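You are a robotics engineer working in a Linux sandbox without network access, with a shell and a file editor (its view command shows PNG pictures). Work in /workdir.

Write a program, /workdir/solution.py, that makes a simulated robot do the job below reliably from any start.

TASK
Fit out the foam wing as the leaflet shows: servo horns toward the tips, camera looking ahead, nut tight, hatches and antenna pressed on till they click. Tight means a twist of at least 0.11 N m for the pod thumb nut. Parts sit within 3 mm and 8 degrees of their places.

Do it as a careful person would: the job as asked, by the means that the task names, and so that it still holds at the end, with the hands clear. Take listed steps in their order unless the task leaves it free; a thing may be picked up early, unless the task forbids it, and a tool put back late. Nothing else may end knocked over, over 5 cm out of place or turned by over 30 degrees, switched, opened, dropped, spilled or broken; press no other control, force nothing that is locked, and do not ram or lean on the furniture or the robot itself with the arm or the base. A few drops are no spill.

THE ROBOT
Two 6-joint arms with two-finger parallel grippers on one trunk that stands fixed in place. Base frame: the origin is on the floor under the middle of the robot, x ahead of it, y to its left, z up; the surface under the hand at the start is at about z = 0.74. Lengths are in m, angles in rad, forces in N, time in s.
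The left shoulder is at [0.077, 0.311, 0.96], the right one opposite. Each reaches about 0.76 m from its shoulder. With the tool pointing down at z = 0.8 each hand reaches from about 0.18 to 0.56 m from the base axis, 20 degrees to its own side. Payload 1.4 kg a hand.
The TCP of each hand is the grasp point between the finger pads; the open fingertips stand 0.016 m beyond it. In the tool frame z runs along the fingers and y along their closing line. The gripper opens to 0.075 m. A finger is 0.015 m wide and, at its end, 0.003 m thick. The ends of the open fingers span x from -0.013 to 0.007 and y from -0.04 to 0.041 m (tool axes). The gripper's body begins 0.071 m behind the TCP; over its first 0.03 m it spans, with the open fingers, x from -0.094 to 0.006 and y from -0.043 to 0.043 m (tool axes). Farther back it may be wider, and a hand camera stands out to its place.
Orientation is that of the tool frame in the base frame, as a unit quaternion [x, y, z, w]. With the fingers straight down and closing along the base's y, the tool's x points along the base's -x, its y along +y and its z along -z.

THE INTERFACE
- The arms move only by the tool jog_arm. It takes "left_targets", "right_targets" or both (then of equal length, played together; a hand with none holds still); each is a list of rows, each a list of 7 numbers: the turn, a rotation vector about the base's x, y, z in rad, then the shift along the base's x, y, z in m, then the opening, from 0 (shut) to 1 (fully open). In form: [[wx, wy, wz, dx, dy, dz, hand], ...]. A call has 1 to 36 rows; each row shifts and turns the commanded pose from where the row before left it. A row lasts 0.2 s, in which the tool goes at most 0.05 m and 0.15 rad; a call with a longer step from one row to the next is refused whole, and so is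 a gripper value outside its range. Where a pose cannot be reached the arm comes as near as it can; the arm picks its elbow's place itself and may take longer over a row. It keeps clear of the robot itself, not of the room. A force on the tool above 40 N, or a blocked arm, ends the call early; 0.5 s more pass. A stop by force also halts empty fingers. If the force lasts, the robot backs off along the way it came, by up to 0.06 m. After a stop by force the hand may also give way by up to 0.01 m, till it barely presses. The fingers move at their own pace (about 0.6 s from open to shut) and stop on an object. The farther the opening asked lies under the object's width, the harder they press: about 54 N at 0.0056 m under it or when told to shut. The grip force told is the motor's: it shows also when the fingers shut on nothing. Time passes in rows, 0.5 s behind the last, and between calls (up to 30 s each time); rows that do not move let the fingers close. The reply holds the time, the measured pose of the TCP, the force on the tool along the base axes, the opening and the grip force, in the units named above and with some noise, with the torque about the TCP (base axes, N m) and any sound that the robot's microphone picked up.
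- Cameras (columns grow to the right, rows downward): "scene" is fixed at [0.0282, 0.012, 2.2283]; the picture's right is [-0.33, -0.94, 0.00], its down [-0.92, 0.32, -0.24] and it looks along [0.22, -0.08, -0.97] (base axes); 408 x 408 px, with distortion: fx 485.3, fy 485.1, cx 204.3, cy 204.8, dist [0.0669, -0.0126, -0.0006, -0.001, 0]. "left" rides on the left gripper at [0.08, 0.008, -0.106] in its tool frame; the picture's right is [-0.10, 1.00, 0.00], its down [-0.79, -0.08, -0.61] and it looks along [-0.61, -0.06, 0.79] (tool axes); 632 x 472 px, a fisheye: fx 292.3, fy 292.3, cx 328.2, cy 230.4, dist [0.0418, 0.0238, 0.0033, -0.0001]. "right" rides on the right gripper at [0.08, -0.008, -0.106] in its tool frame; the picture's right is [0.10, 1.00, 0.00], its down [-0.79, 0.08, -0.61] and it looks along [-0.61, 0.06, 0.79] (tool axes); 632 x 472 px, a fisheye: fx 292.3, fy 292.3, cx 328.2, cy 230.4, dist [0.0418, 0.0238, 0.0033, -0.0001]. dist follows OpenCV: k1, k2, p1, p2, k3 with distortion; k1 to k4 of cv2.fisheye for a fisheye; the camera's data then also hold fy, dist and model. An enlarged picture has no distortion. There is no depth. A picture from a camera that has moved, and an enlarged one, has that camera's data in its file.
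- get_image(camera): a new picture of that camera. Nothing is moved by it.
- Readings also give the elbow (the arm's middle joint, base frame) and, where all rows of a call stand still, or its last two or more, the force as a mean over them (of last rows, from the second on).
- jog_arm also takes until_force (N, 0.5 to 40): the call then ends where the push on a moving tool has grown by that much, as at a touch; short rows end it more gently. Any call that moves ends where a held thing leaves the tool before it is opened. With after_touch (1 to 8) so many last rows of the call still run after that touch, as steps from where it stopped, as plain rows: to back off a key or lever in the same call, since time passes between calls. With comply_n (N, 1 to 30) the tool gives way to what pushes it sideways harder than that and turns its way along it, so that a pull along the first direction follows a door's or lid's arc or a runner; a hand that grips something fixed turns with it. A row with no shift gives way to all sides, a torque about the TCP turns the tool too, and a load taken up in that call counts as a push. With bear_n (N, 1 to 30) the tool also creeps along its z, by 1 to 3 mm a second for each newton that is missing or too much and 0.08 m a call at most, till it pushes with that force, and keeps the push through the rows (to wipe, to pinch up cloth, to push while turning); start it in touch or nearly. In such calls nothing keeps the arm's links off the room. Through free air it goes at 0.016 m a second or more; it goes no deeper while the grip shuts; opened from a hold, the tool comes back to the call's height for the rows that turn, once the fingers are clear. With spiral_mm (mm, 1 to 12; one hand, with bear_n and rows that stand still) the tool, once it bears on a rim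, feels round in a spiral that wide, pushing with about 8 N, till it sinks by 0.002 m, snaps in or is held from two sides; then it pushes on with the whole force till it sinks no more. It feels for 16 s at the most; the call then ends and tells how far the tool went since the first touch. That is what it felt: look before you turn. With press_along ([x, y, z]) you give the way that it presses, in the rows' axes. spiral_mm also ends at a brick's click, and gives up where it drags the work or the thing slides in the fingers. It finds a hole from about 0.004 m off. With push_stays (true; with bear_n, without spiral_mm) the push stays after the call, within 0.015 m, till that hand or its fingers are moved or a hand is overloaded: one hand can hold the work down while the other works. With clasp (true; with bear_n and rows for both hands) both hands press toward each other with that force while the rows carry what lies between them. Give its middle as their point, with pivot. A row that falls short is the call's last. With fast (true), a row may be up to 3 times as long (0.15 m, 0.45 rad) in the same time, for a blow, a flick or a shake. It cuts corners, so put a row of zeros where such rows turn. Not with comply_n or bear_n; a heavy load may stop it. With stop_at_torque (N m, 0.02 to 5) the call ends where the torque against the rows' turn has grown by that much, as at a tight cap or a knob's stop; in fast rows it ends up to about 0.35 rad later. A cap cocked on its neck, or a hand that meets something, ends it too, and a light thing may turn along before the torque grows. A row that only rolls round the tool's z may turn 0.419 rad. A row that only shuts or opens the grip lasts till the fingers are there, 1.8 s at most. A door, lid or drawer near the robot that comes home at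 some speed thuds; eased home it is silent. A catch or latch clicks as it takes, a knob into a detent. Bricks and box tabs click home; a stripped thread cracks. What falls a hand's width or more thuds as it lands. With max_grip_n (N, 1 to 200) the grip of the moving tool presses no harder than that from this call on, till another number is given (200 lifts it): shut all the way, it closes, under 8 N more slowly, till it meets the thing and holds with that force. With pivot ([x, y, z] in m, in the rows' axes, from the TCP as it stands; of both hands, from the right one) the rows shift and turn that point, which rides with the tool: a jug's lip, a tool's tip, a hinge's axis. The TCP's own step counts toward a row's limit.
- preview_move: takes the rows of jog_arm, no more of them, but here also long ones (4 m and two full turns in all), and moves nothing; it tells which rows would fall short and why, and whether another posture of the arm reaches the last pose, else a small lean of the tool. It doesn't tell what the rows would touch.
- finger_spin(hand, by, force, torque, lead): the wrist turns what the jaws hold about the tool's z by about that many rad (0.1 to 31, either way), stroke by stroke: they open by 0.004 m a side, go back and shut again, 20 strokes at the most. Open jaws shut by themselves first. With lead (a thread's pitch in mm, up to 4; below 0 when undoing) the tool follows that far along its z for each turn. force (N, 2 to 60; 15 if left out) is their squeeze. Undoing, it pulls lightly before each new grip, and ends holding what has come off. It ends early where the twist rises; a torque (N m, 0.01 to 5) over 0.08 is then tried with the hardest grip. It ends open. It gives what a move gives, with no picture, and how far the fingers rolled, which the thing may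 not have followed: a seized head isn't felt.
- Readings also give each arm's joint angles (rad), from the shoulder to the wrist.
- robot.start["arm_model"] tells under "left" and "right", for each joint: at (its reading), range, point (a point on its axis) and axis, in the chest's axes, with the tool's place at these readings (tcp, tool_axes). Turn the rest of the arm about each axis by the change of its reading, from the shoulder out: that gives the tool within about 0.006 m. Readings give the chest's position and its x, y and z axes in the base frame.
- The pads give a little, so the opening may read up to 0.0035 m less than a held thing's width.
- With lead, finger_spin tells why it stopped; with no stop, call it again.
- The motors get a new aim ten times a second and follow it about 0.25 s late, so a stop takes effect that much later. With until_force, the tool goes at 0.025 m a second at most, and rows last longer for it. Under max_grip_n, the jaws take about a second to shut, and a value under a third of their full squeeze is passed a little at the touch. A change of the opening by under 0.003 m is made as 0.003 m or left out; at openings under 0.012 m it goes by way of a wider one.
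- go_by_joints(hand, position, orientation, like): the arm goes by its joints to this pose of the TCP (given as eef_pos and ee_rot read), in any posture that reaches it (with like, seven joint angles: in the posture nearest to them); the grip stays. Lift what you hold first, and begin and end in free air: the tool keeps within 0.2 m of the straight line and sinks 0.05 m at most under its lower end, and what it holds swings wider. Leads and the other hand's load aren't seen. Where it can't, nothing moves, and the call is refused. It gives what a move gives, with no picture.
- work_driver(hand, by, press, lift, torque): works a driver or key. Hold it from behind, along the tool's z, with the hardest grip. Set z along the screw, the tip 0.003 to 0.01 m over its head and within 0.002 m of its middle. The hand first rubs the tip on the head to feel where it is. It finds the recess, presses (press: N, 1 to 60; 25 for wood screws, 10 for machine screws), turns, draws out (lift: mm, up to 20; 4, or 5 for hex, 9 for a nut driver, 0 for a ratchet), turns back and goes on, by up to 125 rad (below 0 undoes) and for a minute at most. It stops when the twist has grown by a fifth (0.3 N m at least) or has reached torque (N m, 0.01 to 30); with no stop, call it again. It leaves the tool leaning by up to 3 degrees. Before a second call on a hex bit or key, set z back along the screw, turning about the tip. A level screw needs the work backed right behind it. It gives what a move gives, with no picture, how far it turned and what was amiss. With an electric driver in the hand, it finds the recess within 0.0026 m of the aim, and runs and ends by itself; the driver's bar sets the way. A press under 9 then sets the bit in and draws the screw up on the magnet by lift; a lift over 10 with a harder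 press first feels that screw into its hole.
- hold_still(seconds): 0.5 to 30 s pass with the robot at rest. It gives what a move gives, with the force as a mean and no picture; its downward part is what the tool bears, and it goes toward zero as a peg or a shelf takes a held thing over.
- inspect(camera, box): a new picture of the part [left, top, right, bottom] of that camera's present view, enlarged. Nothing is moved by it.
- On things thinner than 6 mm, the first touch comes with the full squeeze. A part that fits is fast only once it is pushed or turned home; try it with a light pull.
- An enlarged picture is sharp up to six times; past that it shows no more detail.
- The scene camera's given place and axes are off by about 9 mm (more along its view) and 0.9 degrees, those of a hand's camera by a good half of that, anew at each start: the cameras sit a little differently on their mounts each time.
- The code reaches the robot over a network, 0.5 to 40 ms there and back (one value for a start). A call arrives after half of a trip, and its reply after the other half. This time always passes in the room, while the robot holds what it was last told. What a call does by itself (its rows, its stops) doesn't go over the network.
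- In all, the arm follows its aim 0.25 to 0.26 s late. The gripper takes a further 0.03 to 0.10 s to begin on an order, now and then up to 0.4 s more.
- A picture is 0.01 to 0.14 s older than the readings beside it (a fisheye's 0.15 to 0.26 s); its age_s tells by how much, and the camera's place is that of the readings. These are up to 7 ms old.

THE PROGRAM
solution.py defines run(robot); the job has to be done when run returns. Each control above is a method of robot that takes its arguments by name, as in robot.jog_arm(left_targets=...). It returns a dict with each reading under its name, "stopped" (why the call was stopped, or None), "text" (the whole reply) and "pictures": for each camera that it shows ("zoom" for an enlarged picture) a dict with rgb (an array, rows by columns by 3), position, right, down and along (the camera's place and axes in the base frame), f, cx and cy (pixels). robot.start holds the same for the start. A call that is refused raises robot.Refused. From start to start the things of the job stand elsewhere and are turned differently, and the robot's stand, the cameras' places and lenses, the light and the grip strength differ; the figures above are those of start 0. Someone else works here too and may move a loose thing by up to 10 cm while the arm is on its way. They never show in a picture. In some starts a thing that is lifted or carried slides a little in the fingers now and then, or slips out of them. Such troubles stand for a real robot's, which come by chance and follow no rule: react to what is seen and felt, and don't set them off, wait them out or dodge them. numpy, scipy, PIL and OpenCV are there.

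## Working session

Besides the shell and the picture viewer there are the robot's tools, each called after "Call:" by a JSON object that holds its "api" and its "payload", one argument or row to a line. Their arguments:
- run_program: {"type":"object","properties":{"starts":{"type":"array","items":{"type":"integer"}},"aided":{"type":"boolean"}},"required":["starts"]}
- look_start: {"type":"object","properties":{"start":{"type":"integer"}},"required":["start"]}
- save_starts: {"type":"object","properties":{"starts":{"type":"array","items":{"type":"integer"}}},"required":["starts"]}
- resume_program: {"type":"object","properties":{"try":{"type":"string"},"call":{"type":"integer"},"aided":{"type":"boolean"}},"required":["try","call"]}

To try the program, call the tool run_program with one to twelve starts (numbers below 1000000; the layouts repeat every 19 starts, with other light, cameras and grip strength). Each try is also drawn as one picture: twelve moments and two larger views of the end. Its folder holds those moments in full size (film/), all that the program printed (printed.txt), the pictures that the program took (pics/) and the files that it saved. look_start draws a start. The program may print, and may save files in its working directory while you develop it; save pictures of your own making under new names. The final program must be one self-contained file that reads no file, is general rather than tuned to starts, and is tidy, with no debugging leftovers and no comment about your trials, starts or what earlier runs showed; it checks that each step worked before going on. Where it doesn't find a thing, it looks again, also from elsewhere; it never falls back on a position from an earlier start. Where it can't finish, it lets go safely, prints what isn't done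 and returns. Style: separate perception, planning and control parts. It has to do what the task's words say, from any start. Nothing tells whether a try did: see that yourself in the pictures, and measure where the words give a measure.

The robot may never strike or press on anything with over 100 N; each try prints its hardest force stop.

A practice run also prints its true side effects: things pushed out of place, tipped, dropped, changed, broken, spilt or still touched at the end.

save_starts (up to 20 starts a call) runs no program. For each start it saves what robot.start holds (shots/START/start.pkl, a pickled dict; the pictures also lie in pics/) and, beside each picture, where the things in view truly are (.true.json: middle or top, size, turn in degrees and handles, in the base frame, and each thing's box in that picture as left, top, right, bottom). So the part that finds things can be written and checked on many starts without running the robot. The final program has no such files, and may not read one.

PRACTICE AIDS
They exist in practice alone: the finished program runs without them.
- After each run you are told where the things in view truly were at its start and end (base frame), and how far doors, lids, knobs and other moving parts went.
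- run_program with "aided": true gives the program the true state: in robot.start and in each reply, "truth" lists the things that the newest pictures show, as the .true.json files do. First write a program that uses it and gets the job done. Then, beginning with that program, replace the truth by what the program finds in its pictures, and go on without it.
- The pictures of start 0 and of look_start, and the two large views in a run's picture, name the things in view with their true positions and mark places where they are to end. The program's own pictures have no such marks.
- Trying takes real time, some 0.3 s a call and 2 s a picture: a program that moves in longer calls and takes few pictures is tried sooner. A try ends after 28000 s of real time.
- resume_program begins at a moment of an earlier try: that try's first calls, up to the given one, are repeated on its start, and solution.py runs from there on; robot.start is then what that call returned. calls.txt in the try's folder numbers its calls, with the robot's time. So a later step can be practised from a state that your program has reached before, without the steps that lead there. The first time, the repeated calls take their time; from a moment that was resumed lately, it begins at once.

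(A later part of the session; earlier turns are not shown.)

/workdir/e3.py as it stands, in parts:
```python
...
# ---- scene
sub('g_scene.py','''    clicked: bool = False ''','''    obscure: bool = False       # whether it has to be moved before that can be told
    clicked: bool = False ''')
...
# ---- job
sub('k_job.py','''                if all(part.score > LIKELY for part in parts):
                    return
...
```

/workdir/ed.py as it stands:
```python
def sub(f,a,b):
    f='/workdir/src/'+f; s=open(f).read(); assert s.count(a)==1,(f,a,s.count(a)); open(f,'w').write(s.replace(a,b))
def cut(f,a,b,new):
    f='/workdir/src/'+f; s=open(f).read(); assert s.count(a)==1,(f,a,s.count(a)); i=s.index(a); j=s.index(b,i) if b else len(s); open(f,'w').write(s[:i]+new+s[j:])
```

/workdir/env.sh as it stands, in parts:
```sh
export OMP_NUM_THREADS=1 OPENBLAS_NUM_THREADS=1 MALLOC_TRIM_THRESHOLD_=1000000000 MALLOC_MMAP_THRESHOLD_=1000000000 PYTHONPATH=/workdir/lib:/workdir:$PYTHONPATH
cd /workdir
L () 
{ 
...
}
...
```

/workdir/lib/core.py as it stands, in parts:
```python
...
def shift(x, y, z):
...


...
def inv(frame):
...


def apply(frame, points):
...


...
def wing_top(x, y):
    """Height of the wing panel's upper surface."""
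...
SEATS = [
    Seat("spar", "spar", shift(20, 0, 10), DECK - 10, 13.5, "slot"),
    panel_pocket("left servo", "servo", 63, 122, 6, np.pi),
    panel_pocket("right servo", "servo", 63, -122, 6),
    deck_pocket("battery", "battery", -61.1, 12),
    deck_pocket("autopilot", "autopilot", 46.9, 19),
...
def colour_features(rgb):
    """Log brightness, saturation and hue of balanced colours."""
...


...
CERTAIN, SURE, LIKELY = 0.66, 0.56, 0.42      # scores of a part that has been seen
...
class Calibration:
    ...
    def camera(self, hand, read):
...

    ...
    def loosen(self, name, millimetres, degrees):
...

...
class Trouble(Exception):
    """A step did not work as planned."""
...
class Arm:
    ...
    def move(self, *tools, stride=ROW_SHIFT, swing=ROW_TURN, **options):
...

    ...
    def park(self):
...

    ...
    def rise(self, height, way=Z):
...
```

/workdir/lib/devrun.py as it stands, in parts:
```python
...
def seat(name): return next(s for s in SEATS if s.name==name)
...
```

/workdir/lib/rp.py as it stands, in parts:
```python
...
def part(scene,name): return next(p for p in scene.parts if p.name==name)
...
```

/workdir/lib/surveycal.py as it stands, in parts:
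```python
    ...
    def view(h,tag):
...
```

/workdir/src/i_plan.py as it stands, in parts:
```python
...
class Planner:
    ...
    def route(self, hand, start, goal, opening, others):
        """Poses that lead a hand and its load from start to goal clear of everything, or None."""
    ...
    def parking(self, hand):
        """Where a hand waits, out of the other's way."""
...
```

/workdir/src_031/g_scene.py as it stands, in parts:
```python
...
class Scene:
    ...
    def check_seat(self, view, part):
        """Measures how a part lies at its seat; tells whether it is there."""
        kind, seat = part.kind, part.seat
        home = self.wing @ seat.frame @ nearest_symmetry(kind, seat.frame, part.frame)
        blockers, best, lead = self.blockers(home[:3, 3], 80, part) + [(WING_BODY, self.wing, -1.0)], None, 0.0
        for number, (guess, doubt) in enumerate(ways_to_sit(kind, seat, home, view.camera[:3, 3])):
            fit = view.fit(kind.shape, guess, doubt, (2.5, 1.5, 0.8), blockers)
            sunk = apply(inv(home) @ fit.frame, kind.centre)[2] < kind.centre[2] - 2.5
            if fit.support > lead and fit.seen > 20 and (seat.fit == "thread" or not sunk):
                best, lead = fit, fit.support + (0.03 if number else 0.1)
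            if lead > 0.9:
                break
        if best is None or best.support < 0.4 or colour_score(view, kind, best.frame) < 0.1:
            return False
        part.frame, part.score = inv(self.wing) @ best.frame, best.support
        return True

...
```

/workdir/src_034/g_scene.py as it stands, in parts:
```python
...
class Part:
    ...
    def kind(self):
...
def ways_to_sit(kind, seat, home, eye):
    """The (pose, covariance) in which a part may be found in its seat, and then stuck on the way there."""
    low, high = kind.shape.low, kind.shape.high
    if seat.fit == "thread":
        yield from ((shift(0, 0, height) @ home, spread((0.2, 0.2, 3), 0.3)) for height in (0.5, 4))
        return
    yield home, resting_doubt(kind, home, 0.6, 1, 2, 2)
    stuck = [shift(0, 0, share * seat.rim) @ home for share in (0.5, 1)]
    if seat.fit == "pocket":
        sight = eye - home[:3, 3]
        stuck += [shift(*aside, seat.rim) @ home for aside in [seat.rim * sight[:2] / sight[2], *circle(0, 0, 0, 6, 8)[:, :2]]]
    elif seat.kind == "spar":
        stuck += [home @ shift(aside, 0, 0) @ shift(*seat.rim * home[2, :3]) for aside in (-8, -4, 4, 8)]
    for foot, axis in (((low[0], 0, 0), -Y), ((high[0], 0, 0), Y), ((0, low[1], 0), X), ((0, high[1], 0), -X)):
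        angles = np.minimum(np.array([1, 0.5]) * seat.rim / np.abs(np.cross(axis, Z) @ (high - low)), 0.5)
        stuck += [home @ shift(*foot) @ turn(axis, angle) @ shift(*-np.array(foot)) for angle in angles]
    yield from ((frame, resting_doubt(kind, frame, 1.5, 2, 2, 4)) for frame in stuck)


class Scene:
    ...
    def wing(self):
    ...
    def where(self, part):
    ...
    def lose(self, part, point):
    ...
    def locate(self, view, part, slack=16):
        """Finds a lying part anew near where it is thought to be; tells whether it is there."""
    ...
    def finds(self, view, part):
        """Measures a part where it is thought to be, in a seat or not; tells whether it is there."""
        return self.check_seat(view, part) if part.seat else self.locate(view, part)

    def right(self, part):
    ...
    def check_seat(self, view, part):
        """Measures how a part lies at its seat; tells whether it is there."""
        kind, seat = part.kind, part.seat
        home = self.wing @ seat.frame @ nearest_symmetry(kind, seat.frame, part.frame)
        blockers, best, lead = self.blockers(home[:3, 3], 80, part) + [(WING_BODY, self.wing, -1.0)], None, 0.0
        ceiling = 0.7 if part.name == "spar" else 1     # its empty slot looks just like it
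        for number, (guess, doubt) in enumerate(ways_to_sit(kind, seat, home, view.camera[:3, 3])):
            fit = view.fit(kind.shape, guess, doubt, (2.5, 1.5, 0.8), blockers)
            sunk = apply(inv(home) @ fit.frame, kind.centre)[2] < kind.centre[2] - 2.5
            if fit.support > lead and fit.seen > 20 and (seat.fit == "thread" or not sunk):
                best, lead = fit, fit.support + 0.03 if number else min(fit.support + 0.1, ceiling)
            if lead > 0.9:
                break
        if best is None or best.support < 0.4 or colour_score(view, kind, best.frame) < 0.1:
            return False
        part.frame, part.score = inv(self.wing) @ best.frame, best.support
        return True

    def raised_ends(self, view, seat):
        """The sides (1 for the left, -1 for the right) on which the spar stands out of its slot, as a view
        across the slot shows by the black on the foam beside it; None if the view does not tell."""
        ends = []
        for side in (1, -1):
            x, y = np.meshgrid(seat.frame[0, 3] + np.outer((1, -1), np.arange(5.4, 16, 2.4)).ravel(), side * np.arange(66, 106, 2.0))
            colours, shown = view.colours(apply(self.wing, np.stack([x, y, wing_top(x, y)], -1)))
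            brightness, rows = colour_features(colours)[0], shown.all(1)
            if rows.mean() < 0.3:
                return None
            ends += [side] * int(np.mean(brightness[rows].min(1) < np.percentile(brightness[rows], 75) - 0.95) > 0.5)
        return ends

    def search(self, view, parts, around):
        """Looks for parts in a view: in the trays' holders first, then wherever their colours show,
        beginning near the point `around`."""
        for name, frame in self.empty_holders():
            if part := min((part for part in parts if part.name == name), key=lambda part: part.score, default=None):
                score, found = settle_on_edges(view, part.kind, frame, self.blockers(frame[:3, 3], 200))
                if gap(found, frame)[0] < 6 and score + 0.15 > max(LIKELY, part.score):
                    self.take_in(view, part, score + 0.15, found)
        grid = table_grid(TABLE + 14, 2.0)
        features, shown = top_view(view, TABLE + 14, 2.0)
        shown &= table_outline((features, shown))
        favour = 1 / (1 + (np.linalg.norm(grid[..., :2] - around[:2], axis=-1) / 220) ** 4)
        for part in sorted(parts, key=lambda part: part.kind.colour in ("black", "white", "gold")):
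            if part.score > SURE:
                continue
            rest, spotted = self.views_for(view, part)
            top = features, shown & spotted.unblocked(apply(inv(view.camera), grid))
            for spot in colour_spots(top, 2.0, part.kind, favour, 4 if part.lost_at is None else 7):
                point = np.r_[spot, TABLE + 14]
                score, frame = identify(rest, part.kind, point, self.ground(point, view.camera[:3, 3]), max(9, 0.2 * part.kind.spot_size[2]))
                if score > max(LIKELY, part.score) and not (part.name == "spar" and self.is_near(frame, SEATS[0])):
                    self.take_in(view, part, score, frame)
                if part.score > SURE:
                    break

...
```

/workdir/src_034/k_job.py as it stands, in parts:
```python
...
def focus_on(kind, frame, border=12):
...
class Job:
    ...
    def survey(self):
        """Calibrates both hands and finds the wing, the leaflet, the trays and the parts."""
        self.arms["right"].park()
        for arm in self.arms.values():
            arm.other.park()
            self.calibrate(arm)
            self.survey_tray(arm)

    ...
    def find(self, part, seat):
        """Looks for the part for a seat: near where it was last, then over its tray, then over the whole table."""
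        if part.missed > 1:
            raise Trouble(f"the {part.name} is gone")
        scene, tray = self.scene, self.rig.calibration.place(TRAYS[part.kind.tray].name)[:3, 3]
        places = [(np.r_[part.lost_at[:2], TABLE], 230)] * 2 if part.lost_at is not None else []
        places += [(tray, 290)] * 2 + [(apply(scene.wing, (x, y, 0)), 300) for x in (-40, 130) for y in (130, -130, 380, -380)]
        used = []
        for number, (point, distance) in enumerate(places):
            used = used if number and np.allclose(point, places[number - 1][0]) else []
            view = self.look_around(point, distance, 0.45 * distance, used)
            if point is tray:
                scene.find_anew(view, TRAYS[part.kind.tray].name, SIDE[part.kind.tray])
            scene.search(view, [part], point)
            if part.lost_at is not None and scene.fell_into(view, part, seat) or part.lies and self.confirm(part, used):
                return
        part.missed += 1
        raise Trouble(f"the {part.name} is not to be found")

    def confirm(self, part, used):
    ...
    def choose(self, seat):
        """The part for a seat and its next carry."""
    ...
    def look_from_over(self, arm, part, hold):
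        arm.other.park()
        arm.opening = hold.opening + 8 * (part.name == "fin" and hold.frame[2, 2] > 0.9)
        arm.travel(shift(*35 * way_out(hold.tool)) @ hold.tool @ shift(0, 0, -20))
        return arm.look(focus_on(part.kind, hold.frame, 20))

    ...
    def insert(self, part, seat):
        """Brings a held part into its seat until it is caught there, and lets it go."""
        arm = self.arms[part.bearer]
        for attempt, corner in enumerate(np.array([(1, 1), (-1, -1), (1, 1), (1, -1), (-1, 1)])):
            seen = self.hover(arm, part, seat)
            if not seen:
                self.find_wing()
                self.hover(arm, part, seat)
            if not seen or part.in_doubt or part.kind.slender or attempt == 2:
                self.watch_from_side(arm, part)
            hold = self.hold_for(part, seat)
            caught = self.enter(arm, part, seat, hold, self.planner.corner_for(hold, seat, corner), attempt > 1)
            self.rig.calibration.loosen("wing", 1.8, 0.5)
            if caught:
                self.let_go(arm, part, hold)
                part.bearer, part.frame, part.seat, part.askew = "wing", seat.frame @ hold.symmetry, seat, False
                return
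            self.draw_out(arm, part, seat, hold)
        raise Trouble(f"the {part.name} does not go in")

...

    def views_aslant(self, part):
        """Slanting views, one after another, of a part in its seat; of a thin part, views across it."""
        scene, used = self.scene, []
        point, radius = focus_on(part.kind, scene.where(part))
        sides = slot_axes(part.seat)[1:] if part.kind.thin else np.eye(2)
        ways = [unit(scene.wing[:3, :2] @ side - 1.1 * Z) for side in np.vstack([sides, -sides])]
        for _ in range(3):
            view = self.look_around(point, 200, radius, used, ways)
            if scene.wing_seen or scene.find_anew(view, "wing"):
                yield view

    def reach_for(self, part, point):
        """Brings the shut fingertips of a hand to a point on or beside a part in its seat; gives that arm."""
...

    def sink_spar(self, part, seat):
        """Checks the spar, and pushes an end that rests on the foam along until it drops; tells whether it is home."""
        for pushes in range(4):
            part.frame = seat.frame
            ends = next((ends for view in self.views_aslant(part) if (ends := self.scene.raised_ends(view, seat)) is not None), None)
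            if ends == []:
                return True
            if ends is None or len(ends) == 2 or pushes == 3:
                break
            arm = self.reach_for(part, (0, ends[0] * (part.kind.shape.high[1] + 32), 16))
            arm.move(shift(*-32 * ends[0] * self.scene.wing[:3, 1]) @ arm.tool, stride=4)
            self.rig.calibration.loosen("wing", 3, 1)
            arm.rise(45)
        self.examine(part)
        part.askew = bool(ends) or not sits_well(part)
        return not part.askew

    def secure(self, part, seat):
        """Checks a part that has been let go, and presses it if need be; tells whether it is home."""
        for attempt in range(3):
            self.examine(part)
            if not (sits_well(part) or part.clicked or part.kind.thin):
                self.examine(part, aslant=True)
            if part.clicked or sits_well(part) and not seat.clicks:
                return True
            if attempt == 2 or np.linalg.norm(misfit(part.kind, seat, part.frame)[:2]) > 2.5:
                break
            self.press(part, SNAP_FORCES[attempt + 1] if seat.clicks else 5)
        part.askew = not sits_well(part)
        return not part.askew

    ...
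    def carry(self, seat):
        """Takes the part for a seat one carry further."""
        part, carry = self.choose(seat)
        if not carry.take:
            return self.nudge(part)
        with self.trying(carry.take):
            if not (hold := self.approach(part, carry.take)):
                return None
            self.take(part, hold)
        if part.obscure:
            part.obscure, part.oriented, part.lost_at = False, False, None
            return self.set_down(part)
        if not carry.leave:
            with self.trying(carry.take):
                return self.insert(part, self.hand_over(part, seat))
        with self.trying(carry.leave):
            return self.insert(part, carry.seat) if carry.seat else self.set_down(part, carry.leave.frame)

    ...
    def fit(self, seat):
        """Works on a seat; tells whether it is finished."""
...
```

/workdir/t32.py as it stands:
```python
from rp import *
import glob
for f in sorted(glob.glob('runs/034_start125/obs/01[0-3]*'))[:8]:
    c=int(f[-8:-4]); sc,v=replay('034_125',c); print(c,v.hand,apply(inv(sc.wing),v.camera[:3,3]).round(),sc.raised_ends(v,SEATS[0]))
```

```bash
cd /workdir; source env.sh; cat > e6.py <<'EOF'
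from ed import *
cut('g_scene.py','''    def raised_ends(self, view, seat):''','''    def search(self, view, parts, around):''','''    def raised_ends(self, view, seat):
        """Whether the spar stands out of its slot, as a view across the slot shows by the black on the foam
        beside it; for those of the sides (1 for the left, -1 for the right) on which this view tells."""
        ends, eye = {}, apply(inv(self.wing), view.camera[:3, 3]) - seat.frame[:3, 3]
        for side in (1, -1) if abs(eye[0]) > 0.45 * eye[2] else ():
            x, y = np.meshgrid(seat.frame[0, 3] + np.outer((1, -1), np.arange(5.4, 16, 2.4)).ravel(), side * np.arange(66, 106, 2.0))
            colours, shown = view.colours(apply(self.wing, np.stack([x, y, wing_top(x, y)], -1)))
            brightness, rows = colour_features(colours)[0], shown.all(1)
            if rows.mean() >= 0.3:
                ends[side] = np.mean(brightness[rows].min(1) < np.percentile(brightness[rows], 75) - 0.95) > 0.5
        return ends

''')
sub('g_scene.py','''        """Measures a part where it is thought to be, in a seat or not; tells whether it is there."""
        return self.check_seat(view, part) if part.seat else self.locate(view, part)''','''        """Measures a part where it is thought to be, in a seat or not; tells whether it is there.
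        At its slot, the spar cannot be told from that."""
        return (part.name == "spar" or self.check_seat(view, part)) if part.seat else self.locate(view, part)''')
sub('g_scene.py','''        ceiling = 0.7 if part.name == "spar" else 1     # its empty slot looks just like it
''','')
sub('g_scene.py','''fit.support + 0.03 if number else min(fit.support + 0.1, ceiling)''','''fit.support + (0.03 if number else 0.1)''')
sub('g_scene.py','''    elif seat.kind == "spar":
        stuck += [home @ shift(aside, 0, 0) @ shift(*seat.rim * home[2, :3]) for aside in (-8, -4, 4, 8)]
''','')
cut('k_job.py','''    def sink_spar(self, part, seat):''','''    def secure(self, part, seat):''','''    def raised_ends(self, part):
        """The sides (1 for the left, -1 for the right) on which the spar stands out of its slot."""
        part.frame, ends = part.seat.frame, {}
        for aside, sides in ((0, {1, -1}), (75, {1}), (-75, {-1})):
            views = self.views_aslant(part, aside)
            while not sides <= ends.keys() and (view := next(views, None)):
                ends = self.scene.raised_ends(view, part.seat) | ends
        return [side for side, raised in ends.items() if raised]

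    def sink_spar(self, part, seat):
        """Checks the spar, and pushes an end that rests on the foam along, for it to drop; tells whether it is home."""
        ends = self.raised_ends(part)
        if len(ends) == 1:
            arm = self.reach_for(part, (0, ends[0] * (part.kind.shape.high[1] + 32), 16))
            arm.move(shift(*-32 * ends[0] * self.scene.wing[:3, 1]) @ arm.tool, stride=4)
            self.rig.calibration.loosen("wing", 3, 1)
            arm.rise(45)
        elif ends and part.score:       # it is first felt for on the deck beside the slot, and then searched for
            part.frame, part.askew, part.score = shift(0, 0, seat.rim) @ seat.frame, True, 0.0
        elif ends:
            self.scene.lose(part, self.scene.where(part)[:3, 3])
        return not ends

''')
sub('k_job.py','''    def views_aslant(self, part):
        """Slanting views, one after another, of a part in its seat; of a thin part, views across it."""
        scene, used = self.scene, []
        point, radius = focus_on(part.kind, scene.where(part))''','''    def views_aslant(self, part, aside=0):
        """Slanting views, one after another, of a part in its seat; of a thin part, views across it."""
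        scene, used = self.scene, []
        point, radius = focus_on(part.kind, scene.where(part) @ shift(0, aside, 0))''')
sub('k_job.py','''        part.missed += 1
        raise Trouble(f"the {part.name} is not to be found")
''','''        if part.name != "spar" or part.lost_at is None or math.dist(part.lost_at[:2], (scene.wing @ seat.frame)[:2, 3]) > 40:
            part.missed += 1
            raise Trouble(f"the {part.name} is not to be found")
        part.bearer, part.frame, part.seat, part.score = "wing", seat.frame, seat, LIKELY     # only its slot can hide it
''')
sub('k_job.py','''        arm.opening = hold.opening + 8 * (part.name == "fin" and hold.frame[2, 2] > 0.9)''','''        arm.opening = hold.opening + (8 * (hold.frame[2, 2] > 0.9) if part.name == "fin" else 16 * (part.seat is SEATS[0]))''')
sub('k_job.py','''        part, carry = self.choose(seat)
        if not carry.take:''','''        part, carry = self.choose(seat)
        part.askew = False
        if not carry.take:''')
sub('k_job.py','''        for arm in self.arms.values():
            arm.park()

    def persist''','''        for arm in sorted(self.arms.values(), key=lambda arm: arm.route(self.planner.parking(arm.hand)) is None):
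            arm.park()

    def persist''')
sub('k_job.py','''part.bearer, part.frame, part.seat, part.askew = "wing", seat.frame @ hold.symmetry, seat, False''','''part.bearer, part.frame, part.seat = "wing", seat.frame @ hold.symmetry, seat''')
EOF
python3 e6.py; python3 build.py; python3 t32.py; sed -n 1,135p src/i_plan.py
```

```text
121 left [-97.  44. 170.] {1: np.False_}
124 left [ 78.  43. 199.] {}
127 left [-86. -70. 175.] {-1: np.True_}
130 left [-99.  39. 168.] {1: np.False_}
133 left [ 29.  33. 192.] {}
136 left [ 26.  47. 217.] {}
# ======================================================================================
# Planning: grasps, ways to bring a part to its seat, routes and viewpoints
# ======================================================================================

RAISES = np.array([0, 4, 9, 16, 26, 40.0])      # heights over a grasp at which the hand must be free
LEAST_ROOM = 1.2
GRAZING = -1.5          # the room left where fingertips may touch what a part lies on
CRUISE_ROOM = 25.0
LEAST_MARGIN = 0.07
TIP_DOWN = DOWNWARD @ shift(0, 0, -TIP)         # an upright tool with its fingertips at the origin
DOWN = (-Z,)            # the directions of a view from above
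NUT_OPENING, SOCKET_OPENING = 26, 28
ROLL_STEP = 5 * DEG
MEETING = np.array([385.0, 0.0, 935.0])         # where one hand takes a part over from the other
STAND_OFF = shift(0, 0, -40)                    # the way of a tool back from a part in the air
OFFERS = np.array([turn(Z, yaw * DEG) @ turn(Y, -tilt * DEG) @ turn(Z, roll * DEG) @ DOWNWARD for yaw in range(0, 360, 20)
                   for tilt in range(15, 106, 15) for roll in range(0, 360, 20)])
CORNER_DEPTH = 4.0      # how much deeper than its middle a part's lowest corner goes into a pocket


@dataclass
class Grasps:
    """Poses of the tool in a part's frame that share their orientation, each with a cost."""
    tools: np.ndarray
    costs: np.ndarray
    width: float


def grasps_toward(kind, grip, closing, approach):
    """Grasps of a pair of faces from one direction, at several places and depths."""
    rotation = np.array([np.cross(closing, approach), closing, approach]).T
    size = np.array(grip.high, float) - grip.low
    narrow = np.sort(np.delete(size, grip.axis))[0]
    spans = [[low + length / 2] if axis == grip.axis else np.arange(low + 0.25, low + length, 0.5)
             for axis, (low, length) in enumerate(zip(grip.low, size))]
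    face = np.stack(np.meshgrid(*spans), -1).reshape(-1, 3) @ rotation
    sections, spare = np.array(FINGER_SECTIONS)[::-1].T, max(np.ptp(face[:, 0]) - 11, 0) / 2
    tools, costs = [], []
    for aside in np.linspace(-spare, spare, 2 * min(math.ceil(spare / 4), 3) + 1) + face[:, 0].mean():
        x = face[:, 0] - aside - 1
        first = face[np.abs(x + 1) < 4, 2].min()
        for bite in (3, 4.5, 6, 8, 11, 15):
            z = face[:, 2] - first - bite + TIP
            held = face[(z < TIP) & (z > -5) & (x < 5) & (x > np.interp(z, sections[0], sections[1]))]
            depth = min(len(held) / 4 / min(narrow, 12), bite)
            if depth > 2.4:
                lever = rotation @ held.mean(0) - kind.centre
                tools.append(pose(rotation @ (aside + 1, face[0, 1], first + bite - TIP), rotation))
                costs.append(grip.cost + 0.6 * (5 / depth) ** 2 + 0.5 * np.linalg.norm(lever) / kind.shape.extent
                             + lever[:2] @ lever[:2] / 15 ** 2)
    spheres = hand_spheres(size[grip.axis] + 1)
    room = kind.shape.clearance(carried(np.array(tools), spheres[:, :3]).reshape(-1, 3)).reshape(len(tools), -1) - spheres[:, 3]
    free = np.all(room > -4 * kind.thin * (spheres[:, 2] > 0), 1)       # a fin's hull stands out over its foot
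    order = [number for number in np.argsort(costs) if free[number]]
    return Grasps(np.array(tools)[order], np.array(costs)[order], size[grip.axis]) if order else None


@functools.lru_cache(maxsize=None)
def grasp_families(name):
    """All grasps of a kind of part, less those that only repeat another one by its symmetry."""
    kind, families = KINDS[name], []
    for grip, sign, angle in itertools.product(kind.grips, (1, -1), np.arange(24) * 15 * DEG):
        closing = sign * np.eye(3)[grip.axis]
        approach = turn(closing, angle)[:3, :3] @ np.roll(closing, 1)
        repeats = any(np.allclose((symmetry @ family.tools[0])[:3, 1:3].T, (closing, approach), atol=0.01)
                      for symmetry in kind.symmetries[1:] for family in families)
        if not repeats and (family := grasps_toward(kind, grip, closing, approach)):
            families.append(family)
    return families


def other_hand(hand):
    return HANDS[1 - HANDS.index(hand)]


def raised(tools, heights, way=Z):
    """The poses moved along a direction by each of the heights; this adds an axis to the stack."""
    result = np.repeat(tools[..., None, :, :], len(heights), -3)
    result[..., :3, 3] += np.outer(heights, way)
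    return result


def way_out(tool):
    """The steepest direction in which open fingers slide off a part."""
    return unit(Z - tool[2, 1] * tool[:3, 1])


def tipped(kind, frame, tool):
    """The move that tips a part onto an edge, from which it falls back, so that its tool leans less."""
    corners, centre, way = apply(frame, kind.shape.corners), apply(frame, kind.centre), unit(tool[:3, 2] * (1, 1, 0))
    floor = corners[:, 2].min()
    base = ((corners[corners[:, 2] < floor + 1.5] - centre) @ way).max()
    angle = np.clip(math.atan2(base, centre[2] - floor) - 12 * DEG, 0, 30 * DEG)
    move = shift(*centre) @ turn(np.cross(Z, way), angle) @ shift(*-centre)
    return shift(0, 0, floor - apply(move, corners)[:, 2].min()) @ move


@dataclass
class Hold:
    """How a hand takes or leaves a part at one place."""
    hand: str
    frame: np.ndarray       # the part's pose
    symmetry: np.ndarray    # the turn of the part that the grasp refers to
    grasp: np.ndarray
    width: float
    opening: float
    offset: np.ndarray      # takes the part from its pose to where it is let go
    least_room: float

    @property
    def tool(self):
        return self.offset @ self.frame @ self.symmetry @ self.grasp

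    @property
    def short(self):
        """How far over its seat the part is let go."""
        return self.offset[2, 3]


@dataclass
class Carry:
    """One way of a part: to a seat, or else to a stop on the table, or if it is not left at all, to the other hand."""
    cost: float = np.inf
    take: Hold = None
    leave: Hold = None
    seat: Seat = None


class Site:
    """Rates the grasps with which a hand can take or leave a part in a given pose."""

    def __init__(self, planner, hand, kind, families, frame, obstacles, taking, seat=None, least_room=LEAST_ROOM):
        self.planner, self.calibration, self.hand, self.kind, self.families = planner, planner.calibration, hand, kind, families
        self.frame, self.obstacles, self.taking, self.seat, self.least_room = frame, obstacles, taking, seat, least_room
        self.symmetries, self.rated = kind.symmetries if kind else [np.eye(4)], {}
```

```bash
cd /workdir; source env.sh; grep -n "NOTE\|=====\|INJECT" runs/033_start104/log.txt | cut -d: -f2- | cut -c1-110 | head -40; echo; grep -n "NOTE\|=====\|INJECT" runs/033_start109/log.txt | cut -d: -f2- | cut -c1-110 | head -40
```

```text
[16 31s] ===== autopilot real 96s cpu 22s mem 241
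[29 58s] INJECT autopilot 6 14 wing (99.1 176.9 175.7)
[30 59s] NOTE the autopilot slipped out of the fingers
[110 293s] NOTE the autopilot is not to be found
[154 426s] NOTE the autopilot is not to be found
[154 426s] NOTE the autopilot is gone
[154 426s] NOTE the autopilot is gone
[154 426s] NOTE the autopilot is gone
[154 426s] NOTE the autopilot is gone
[154 426s] ===== video transmitter real 1104s cpu 223s mem 307
[167 452s] INJECT transmitter 7 16 wing (86.2 116.8 180.8)
[168 453s] NOTE the transmitter slipped out of the fingers
[221 559s] NOTE the transmitter cannot be put in as it is held
[250 630s] NOTE the fingers did not get around the transmitter
[250 630s] ===== tail hatch real 1507s cpu 300s mem 307
[264 648s] INJECT tail hatch 4 13 wing (93.9 -212.5 114.0)
[265 649s] NOTE the tail hatch slipped out of the fingers
[286 683s] ===== over tail hatch real 1599s cpu 312s mem 307
[300 695s] ===== over tail hatch real 1632s cpu 315s mem 307
[314 705s] ===== over tail hatch real 1660s cpu 317s mem 307
[332 726s] ===== over tail hatch real 1709s cpu 323s mem 307
[346 737s] ===== over tail hatch real 1736s cpu 325s mem 307
[358 750s] NOTE the tail hatch does not go in
[377 772s] ===== over tail hatch real 1800s cpu 336s mem 307
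[398 805s] ===== over tail hatch real 1870s cpu 346s mem 307
[419 832s] ===== over tail hatch real 1931s cpu 354s mem 307
[445 882s] ===== over tail hatch real 2042s cpu 365s mem 307
[459 892s] ===== over tail hatch real 2072s cpu 368s mem 307
[471 902s] NOTE the tail hatch does not go in
[521 993s] ===== over tail hatch real 2251s cpu 403s mem 307
[542 1022s] ===== over tail hatch real 2321s cpu 412s mem 307
[559 1041s] ===== over tail hatch real 2372s cpu 418s mem 307
[579 1086s] NOTE the tail hatch cannot be put in as it is held
[623 1173s] ===== antenna real 2651s cpu 469s mem 307
[633 1194s] INJECT antenna 6 16 wing (-51.6 -290.7 122.3)
[634 1195s] NOTE the antenna slipped out of the fingers
[667 1235s] ===== over antenna real 2747s cpu 483s mem 307
[697 1276s] NOTE the antenna is not in its place

[32 57s] ===== battery real 154s cpu 29s mem 289
[54 90s] INJECT battery 5 17 wing (48.9 289.2 221.6)
[55 91s] NOTE the battery slipped out of the fingers
[146 248s] ===== motor driver real 608s cpu 77s mem 289
[159 271s] INJECT motor driver 5 11 wing (74.0 139.5 140.9)
[160 272s] NOTE the motor driver slipped out of the fingers
[209 341s] ===== motor pod real 808s cpu 100s mem 289
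[220 362s] INJECT pod 4 13 wing (165.1 221.2 187.5)
[221 363s] NOTE the pod slipped out of the fingers
[261 478s] NOTE the fingers did not get around the pod
[279 523s] NOTE the fingers did not get around the pod
[300 592s] NOTE the fingers did not get around the pod
[312 614s] NOTE the fingers did not get around the pod
[312 614s] ===== thumb nut real 1528s cpu 265s mem 289
[325 635s] INJECT nut 7 23 wing (109.4 -293.0 222.7)
[326 636s] NOTE the nut slipped out of the fingers
[352 670s] ===== over thumb nut real 1634s cpu 279s mem 289
[376 699s] NOTE the nut is not in its place
[396 725s] ===== over thumb nut real 1742s cpu 292s mem 289
[414 746s] ===== over thumb nut real 1788s cpu 295s mem 289
[439 778s] NOTE the nut is not in its place
[470 839s] ===== over thumb nut real 1954s cpu 327s mem 289
[486 857s] ===== nose hatch real 2001s cpu 330s mem 289
[497 873s] INJECT nose hatch 4 10 wing (-13.7 -135.3 114.1)
[498 874s] NOTE the nose hatch slipped out of the fingers
[514 891s] ===== over nose hatch real 2059s cpu 337s mem 289
[527 904s] ===== end real 2091s cpu 340s mem 289
```

```bash
cd /workdir; source env.sh; cat dev_sol.sh; ./dev_sol.sh 'SEATS' 6000; cat solution.py
```

```text
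#!/bin/bash
# dev_sol.sh 'python slice/expr of SEATS' cap
cat > /workdir/solution.py <<EOT
import sys,os; sys.path[:0]=['/workdir/lib','/workdir']; os.environ['OMP_NUM_THREADS']=os.environ['OPENBLAS_NUM_THREADS']='1'
from devrun import *
START=int(os.getcwd().split('start')[-1])
@guarded
def run(robot):
    ST['cap']=${2:-3600}; job=Job(Rig(robot)); ST['job']=job; job.persist(job.survey,3); job.persist(job.arrange,1)
    bad=[s.name for s in $1 if not job.fit(s)]
    checkpoint(job,'end'); job.persist(job.withdraw,3)
    print('NOT DONE',bad)
EOT
import sys,os; sys.path[:0]=['/workdir/lib','/workdir']; os.environ['OMP_NUM_THREADS']=os.environ['OPENBLAS_NUM_THREADS']='1'
from devrun import *
START=int(os.getcwd().split('start')[-1])
@guarded
def run(robot):
    ST['cap']=6000; job=Job(Rig(robot)); ST['job']=job; job.persist(job.survey,3); job.persist(job.arrange,1)
    bad=[s.name for s in SEATS if not job.fit(s)]
    checkpoint(job,'end'); job.persist(job.withdraw,3)
    print('NOT DONE',bad)
```

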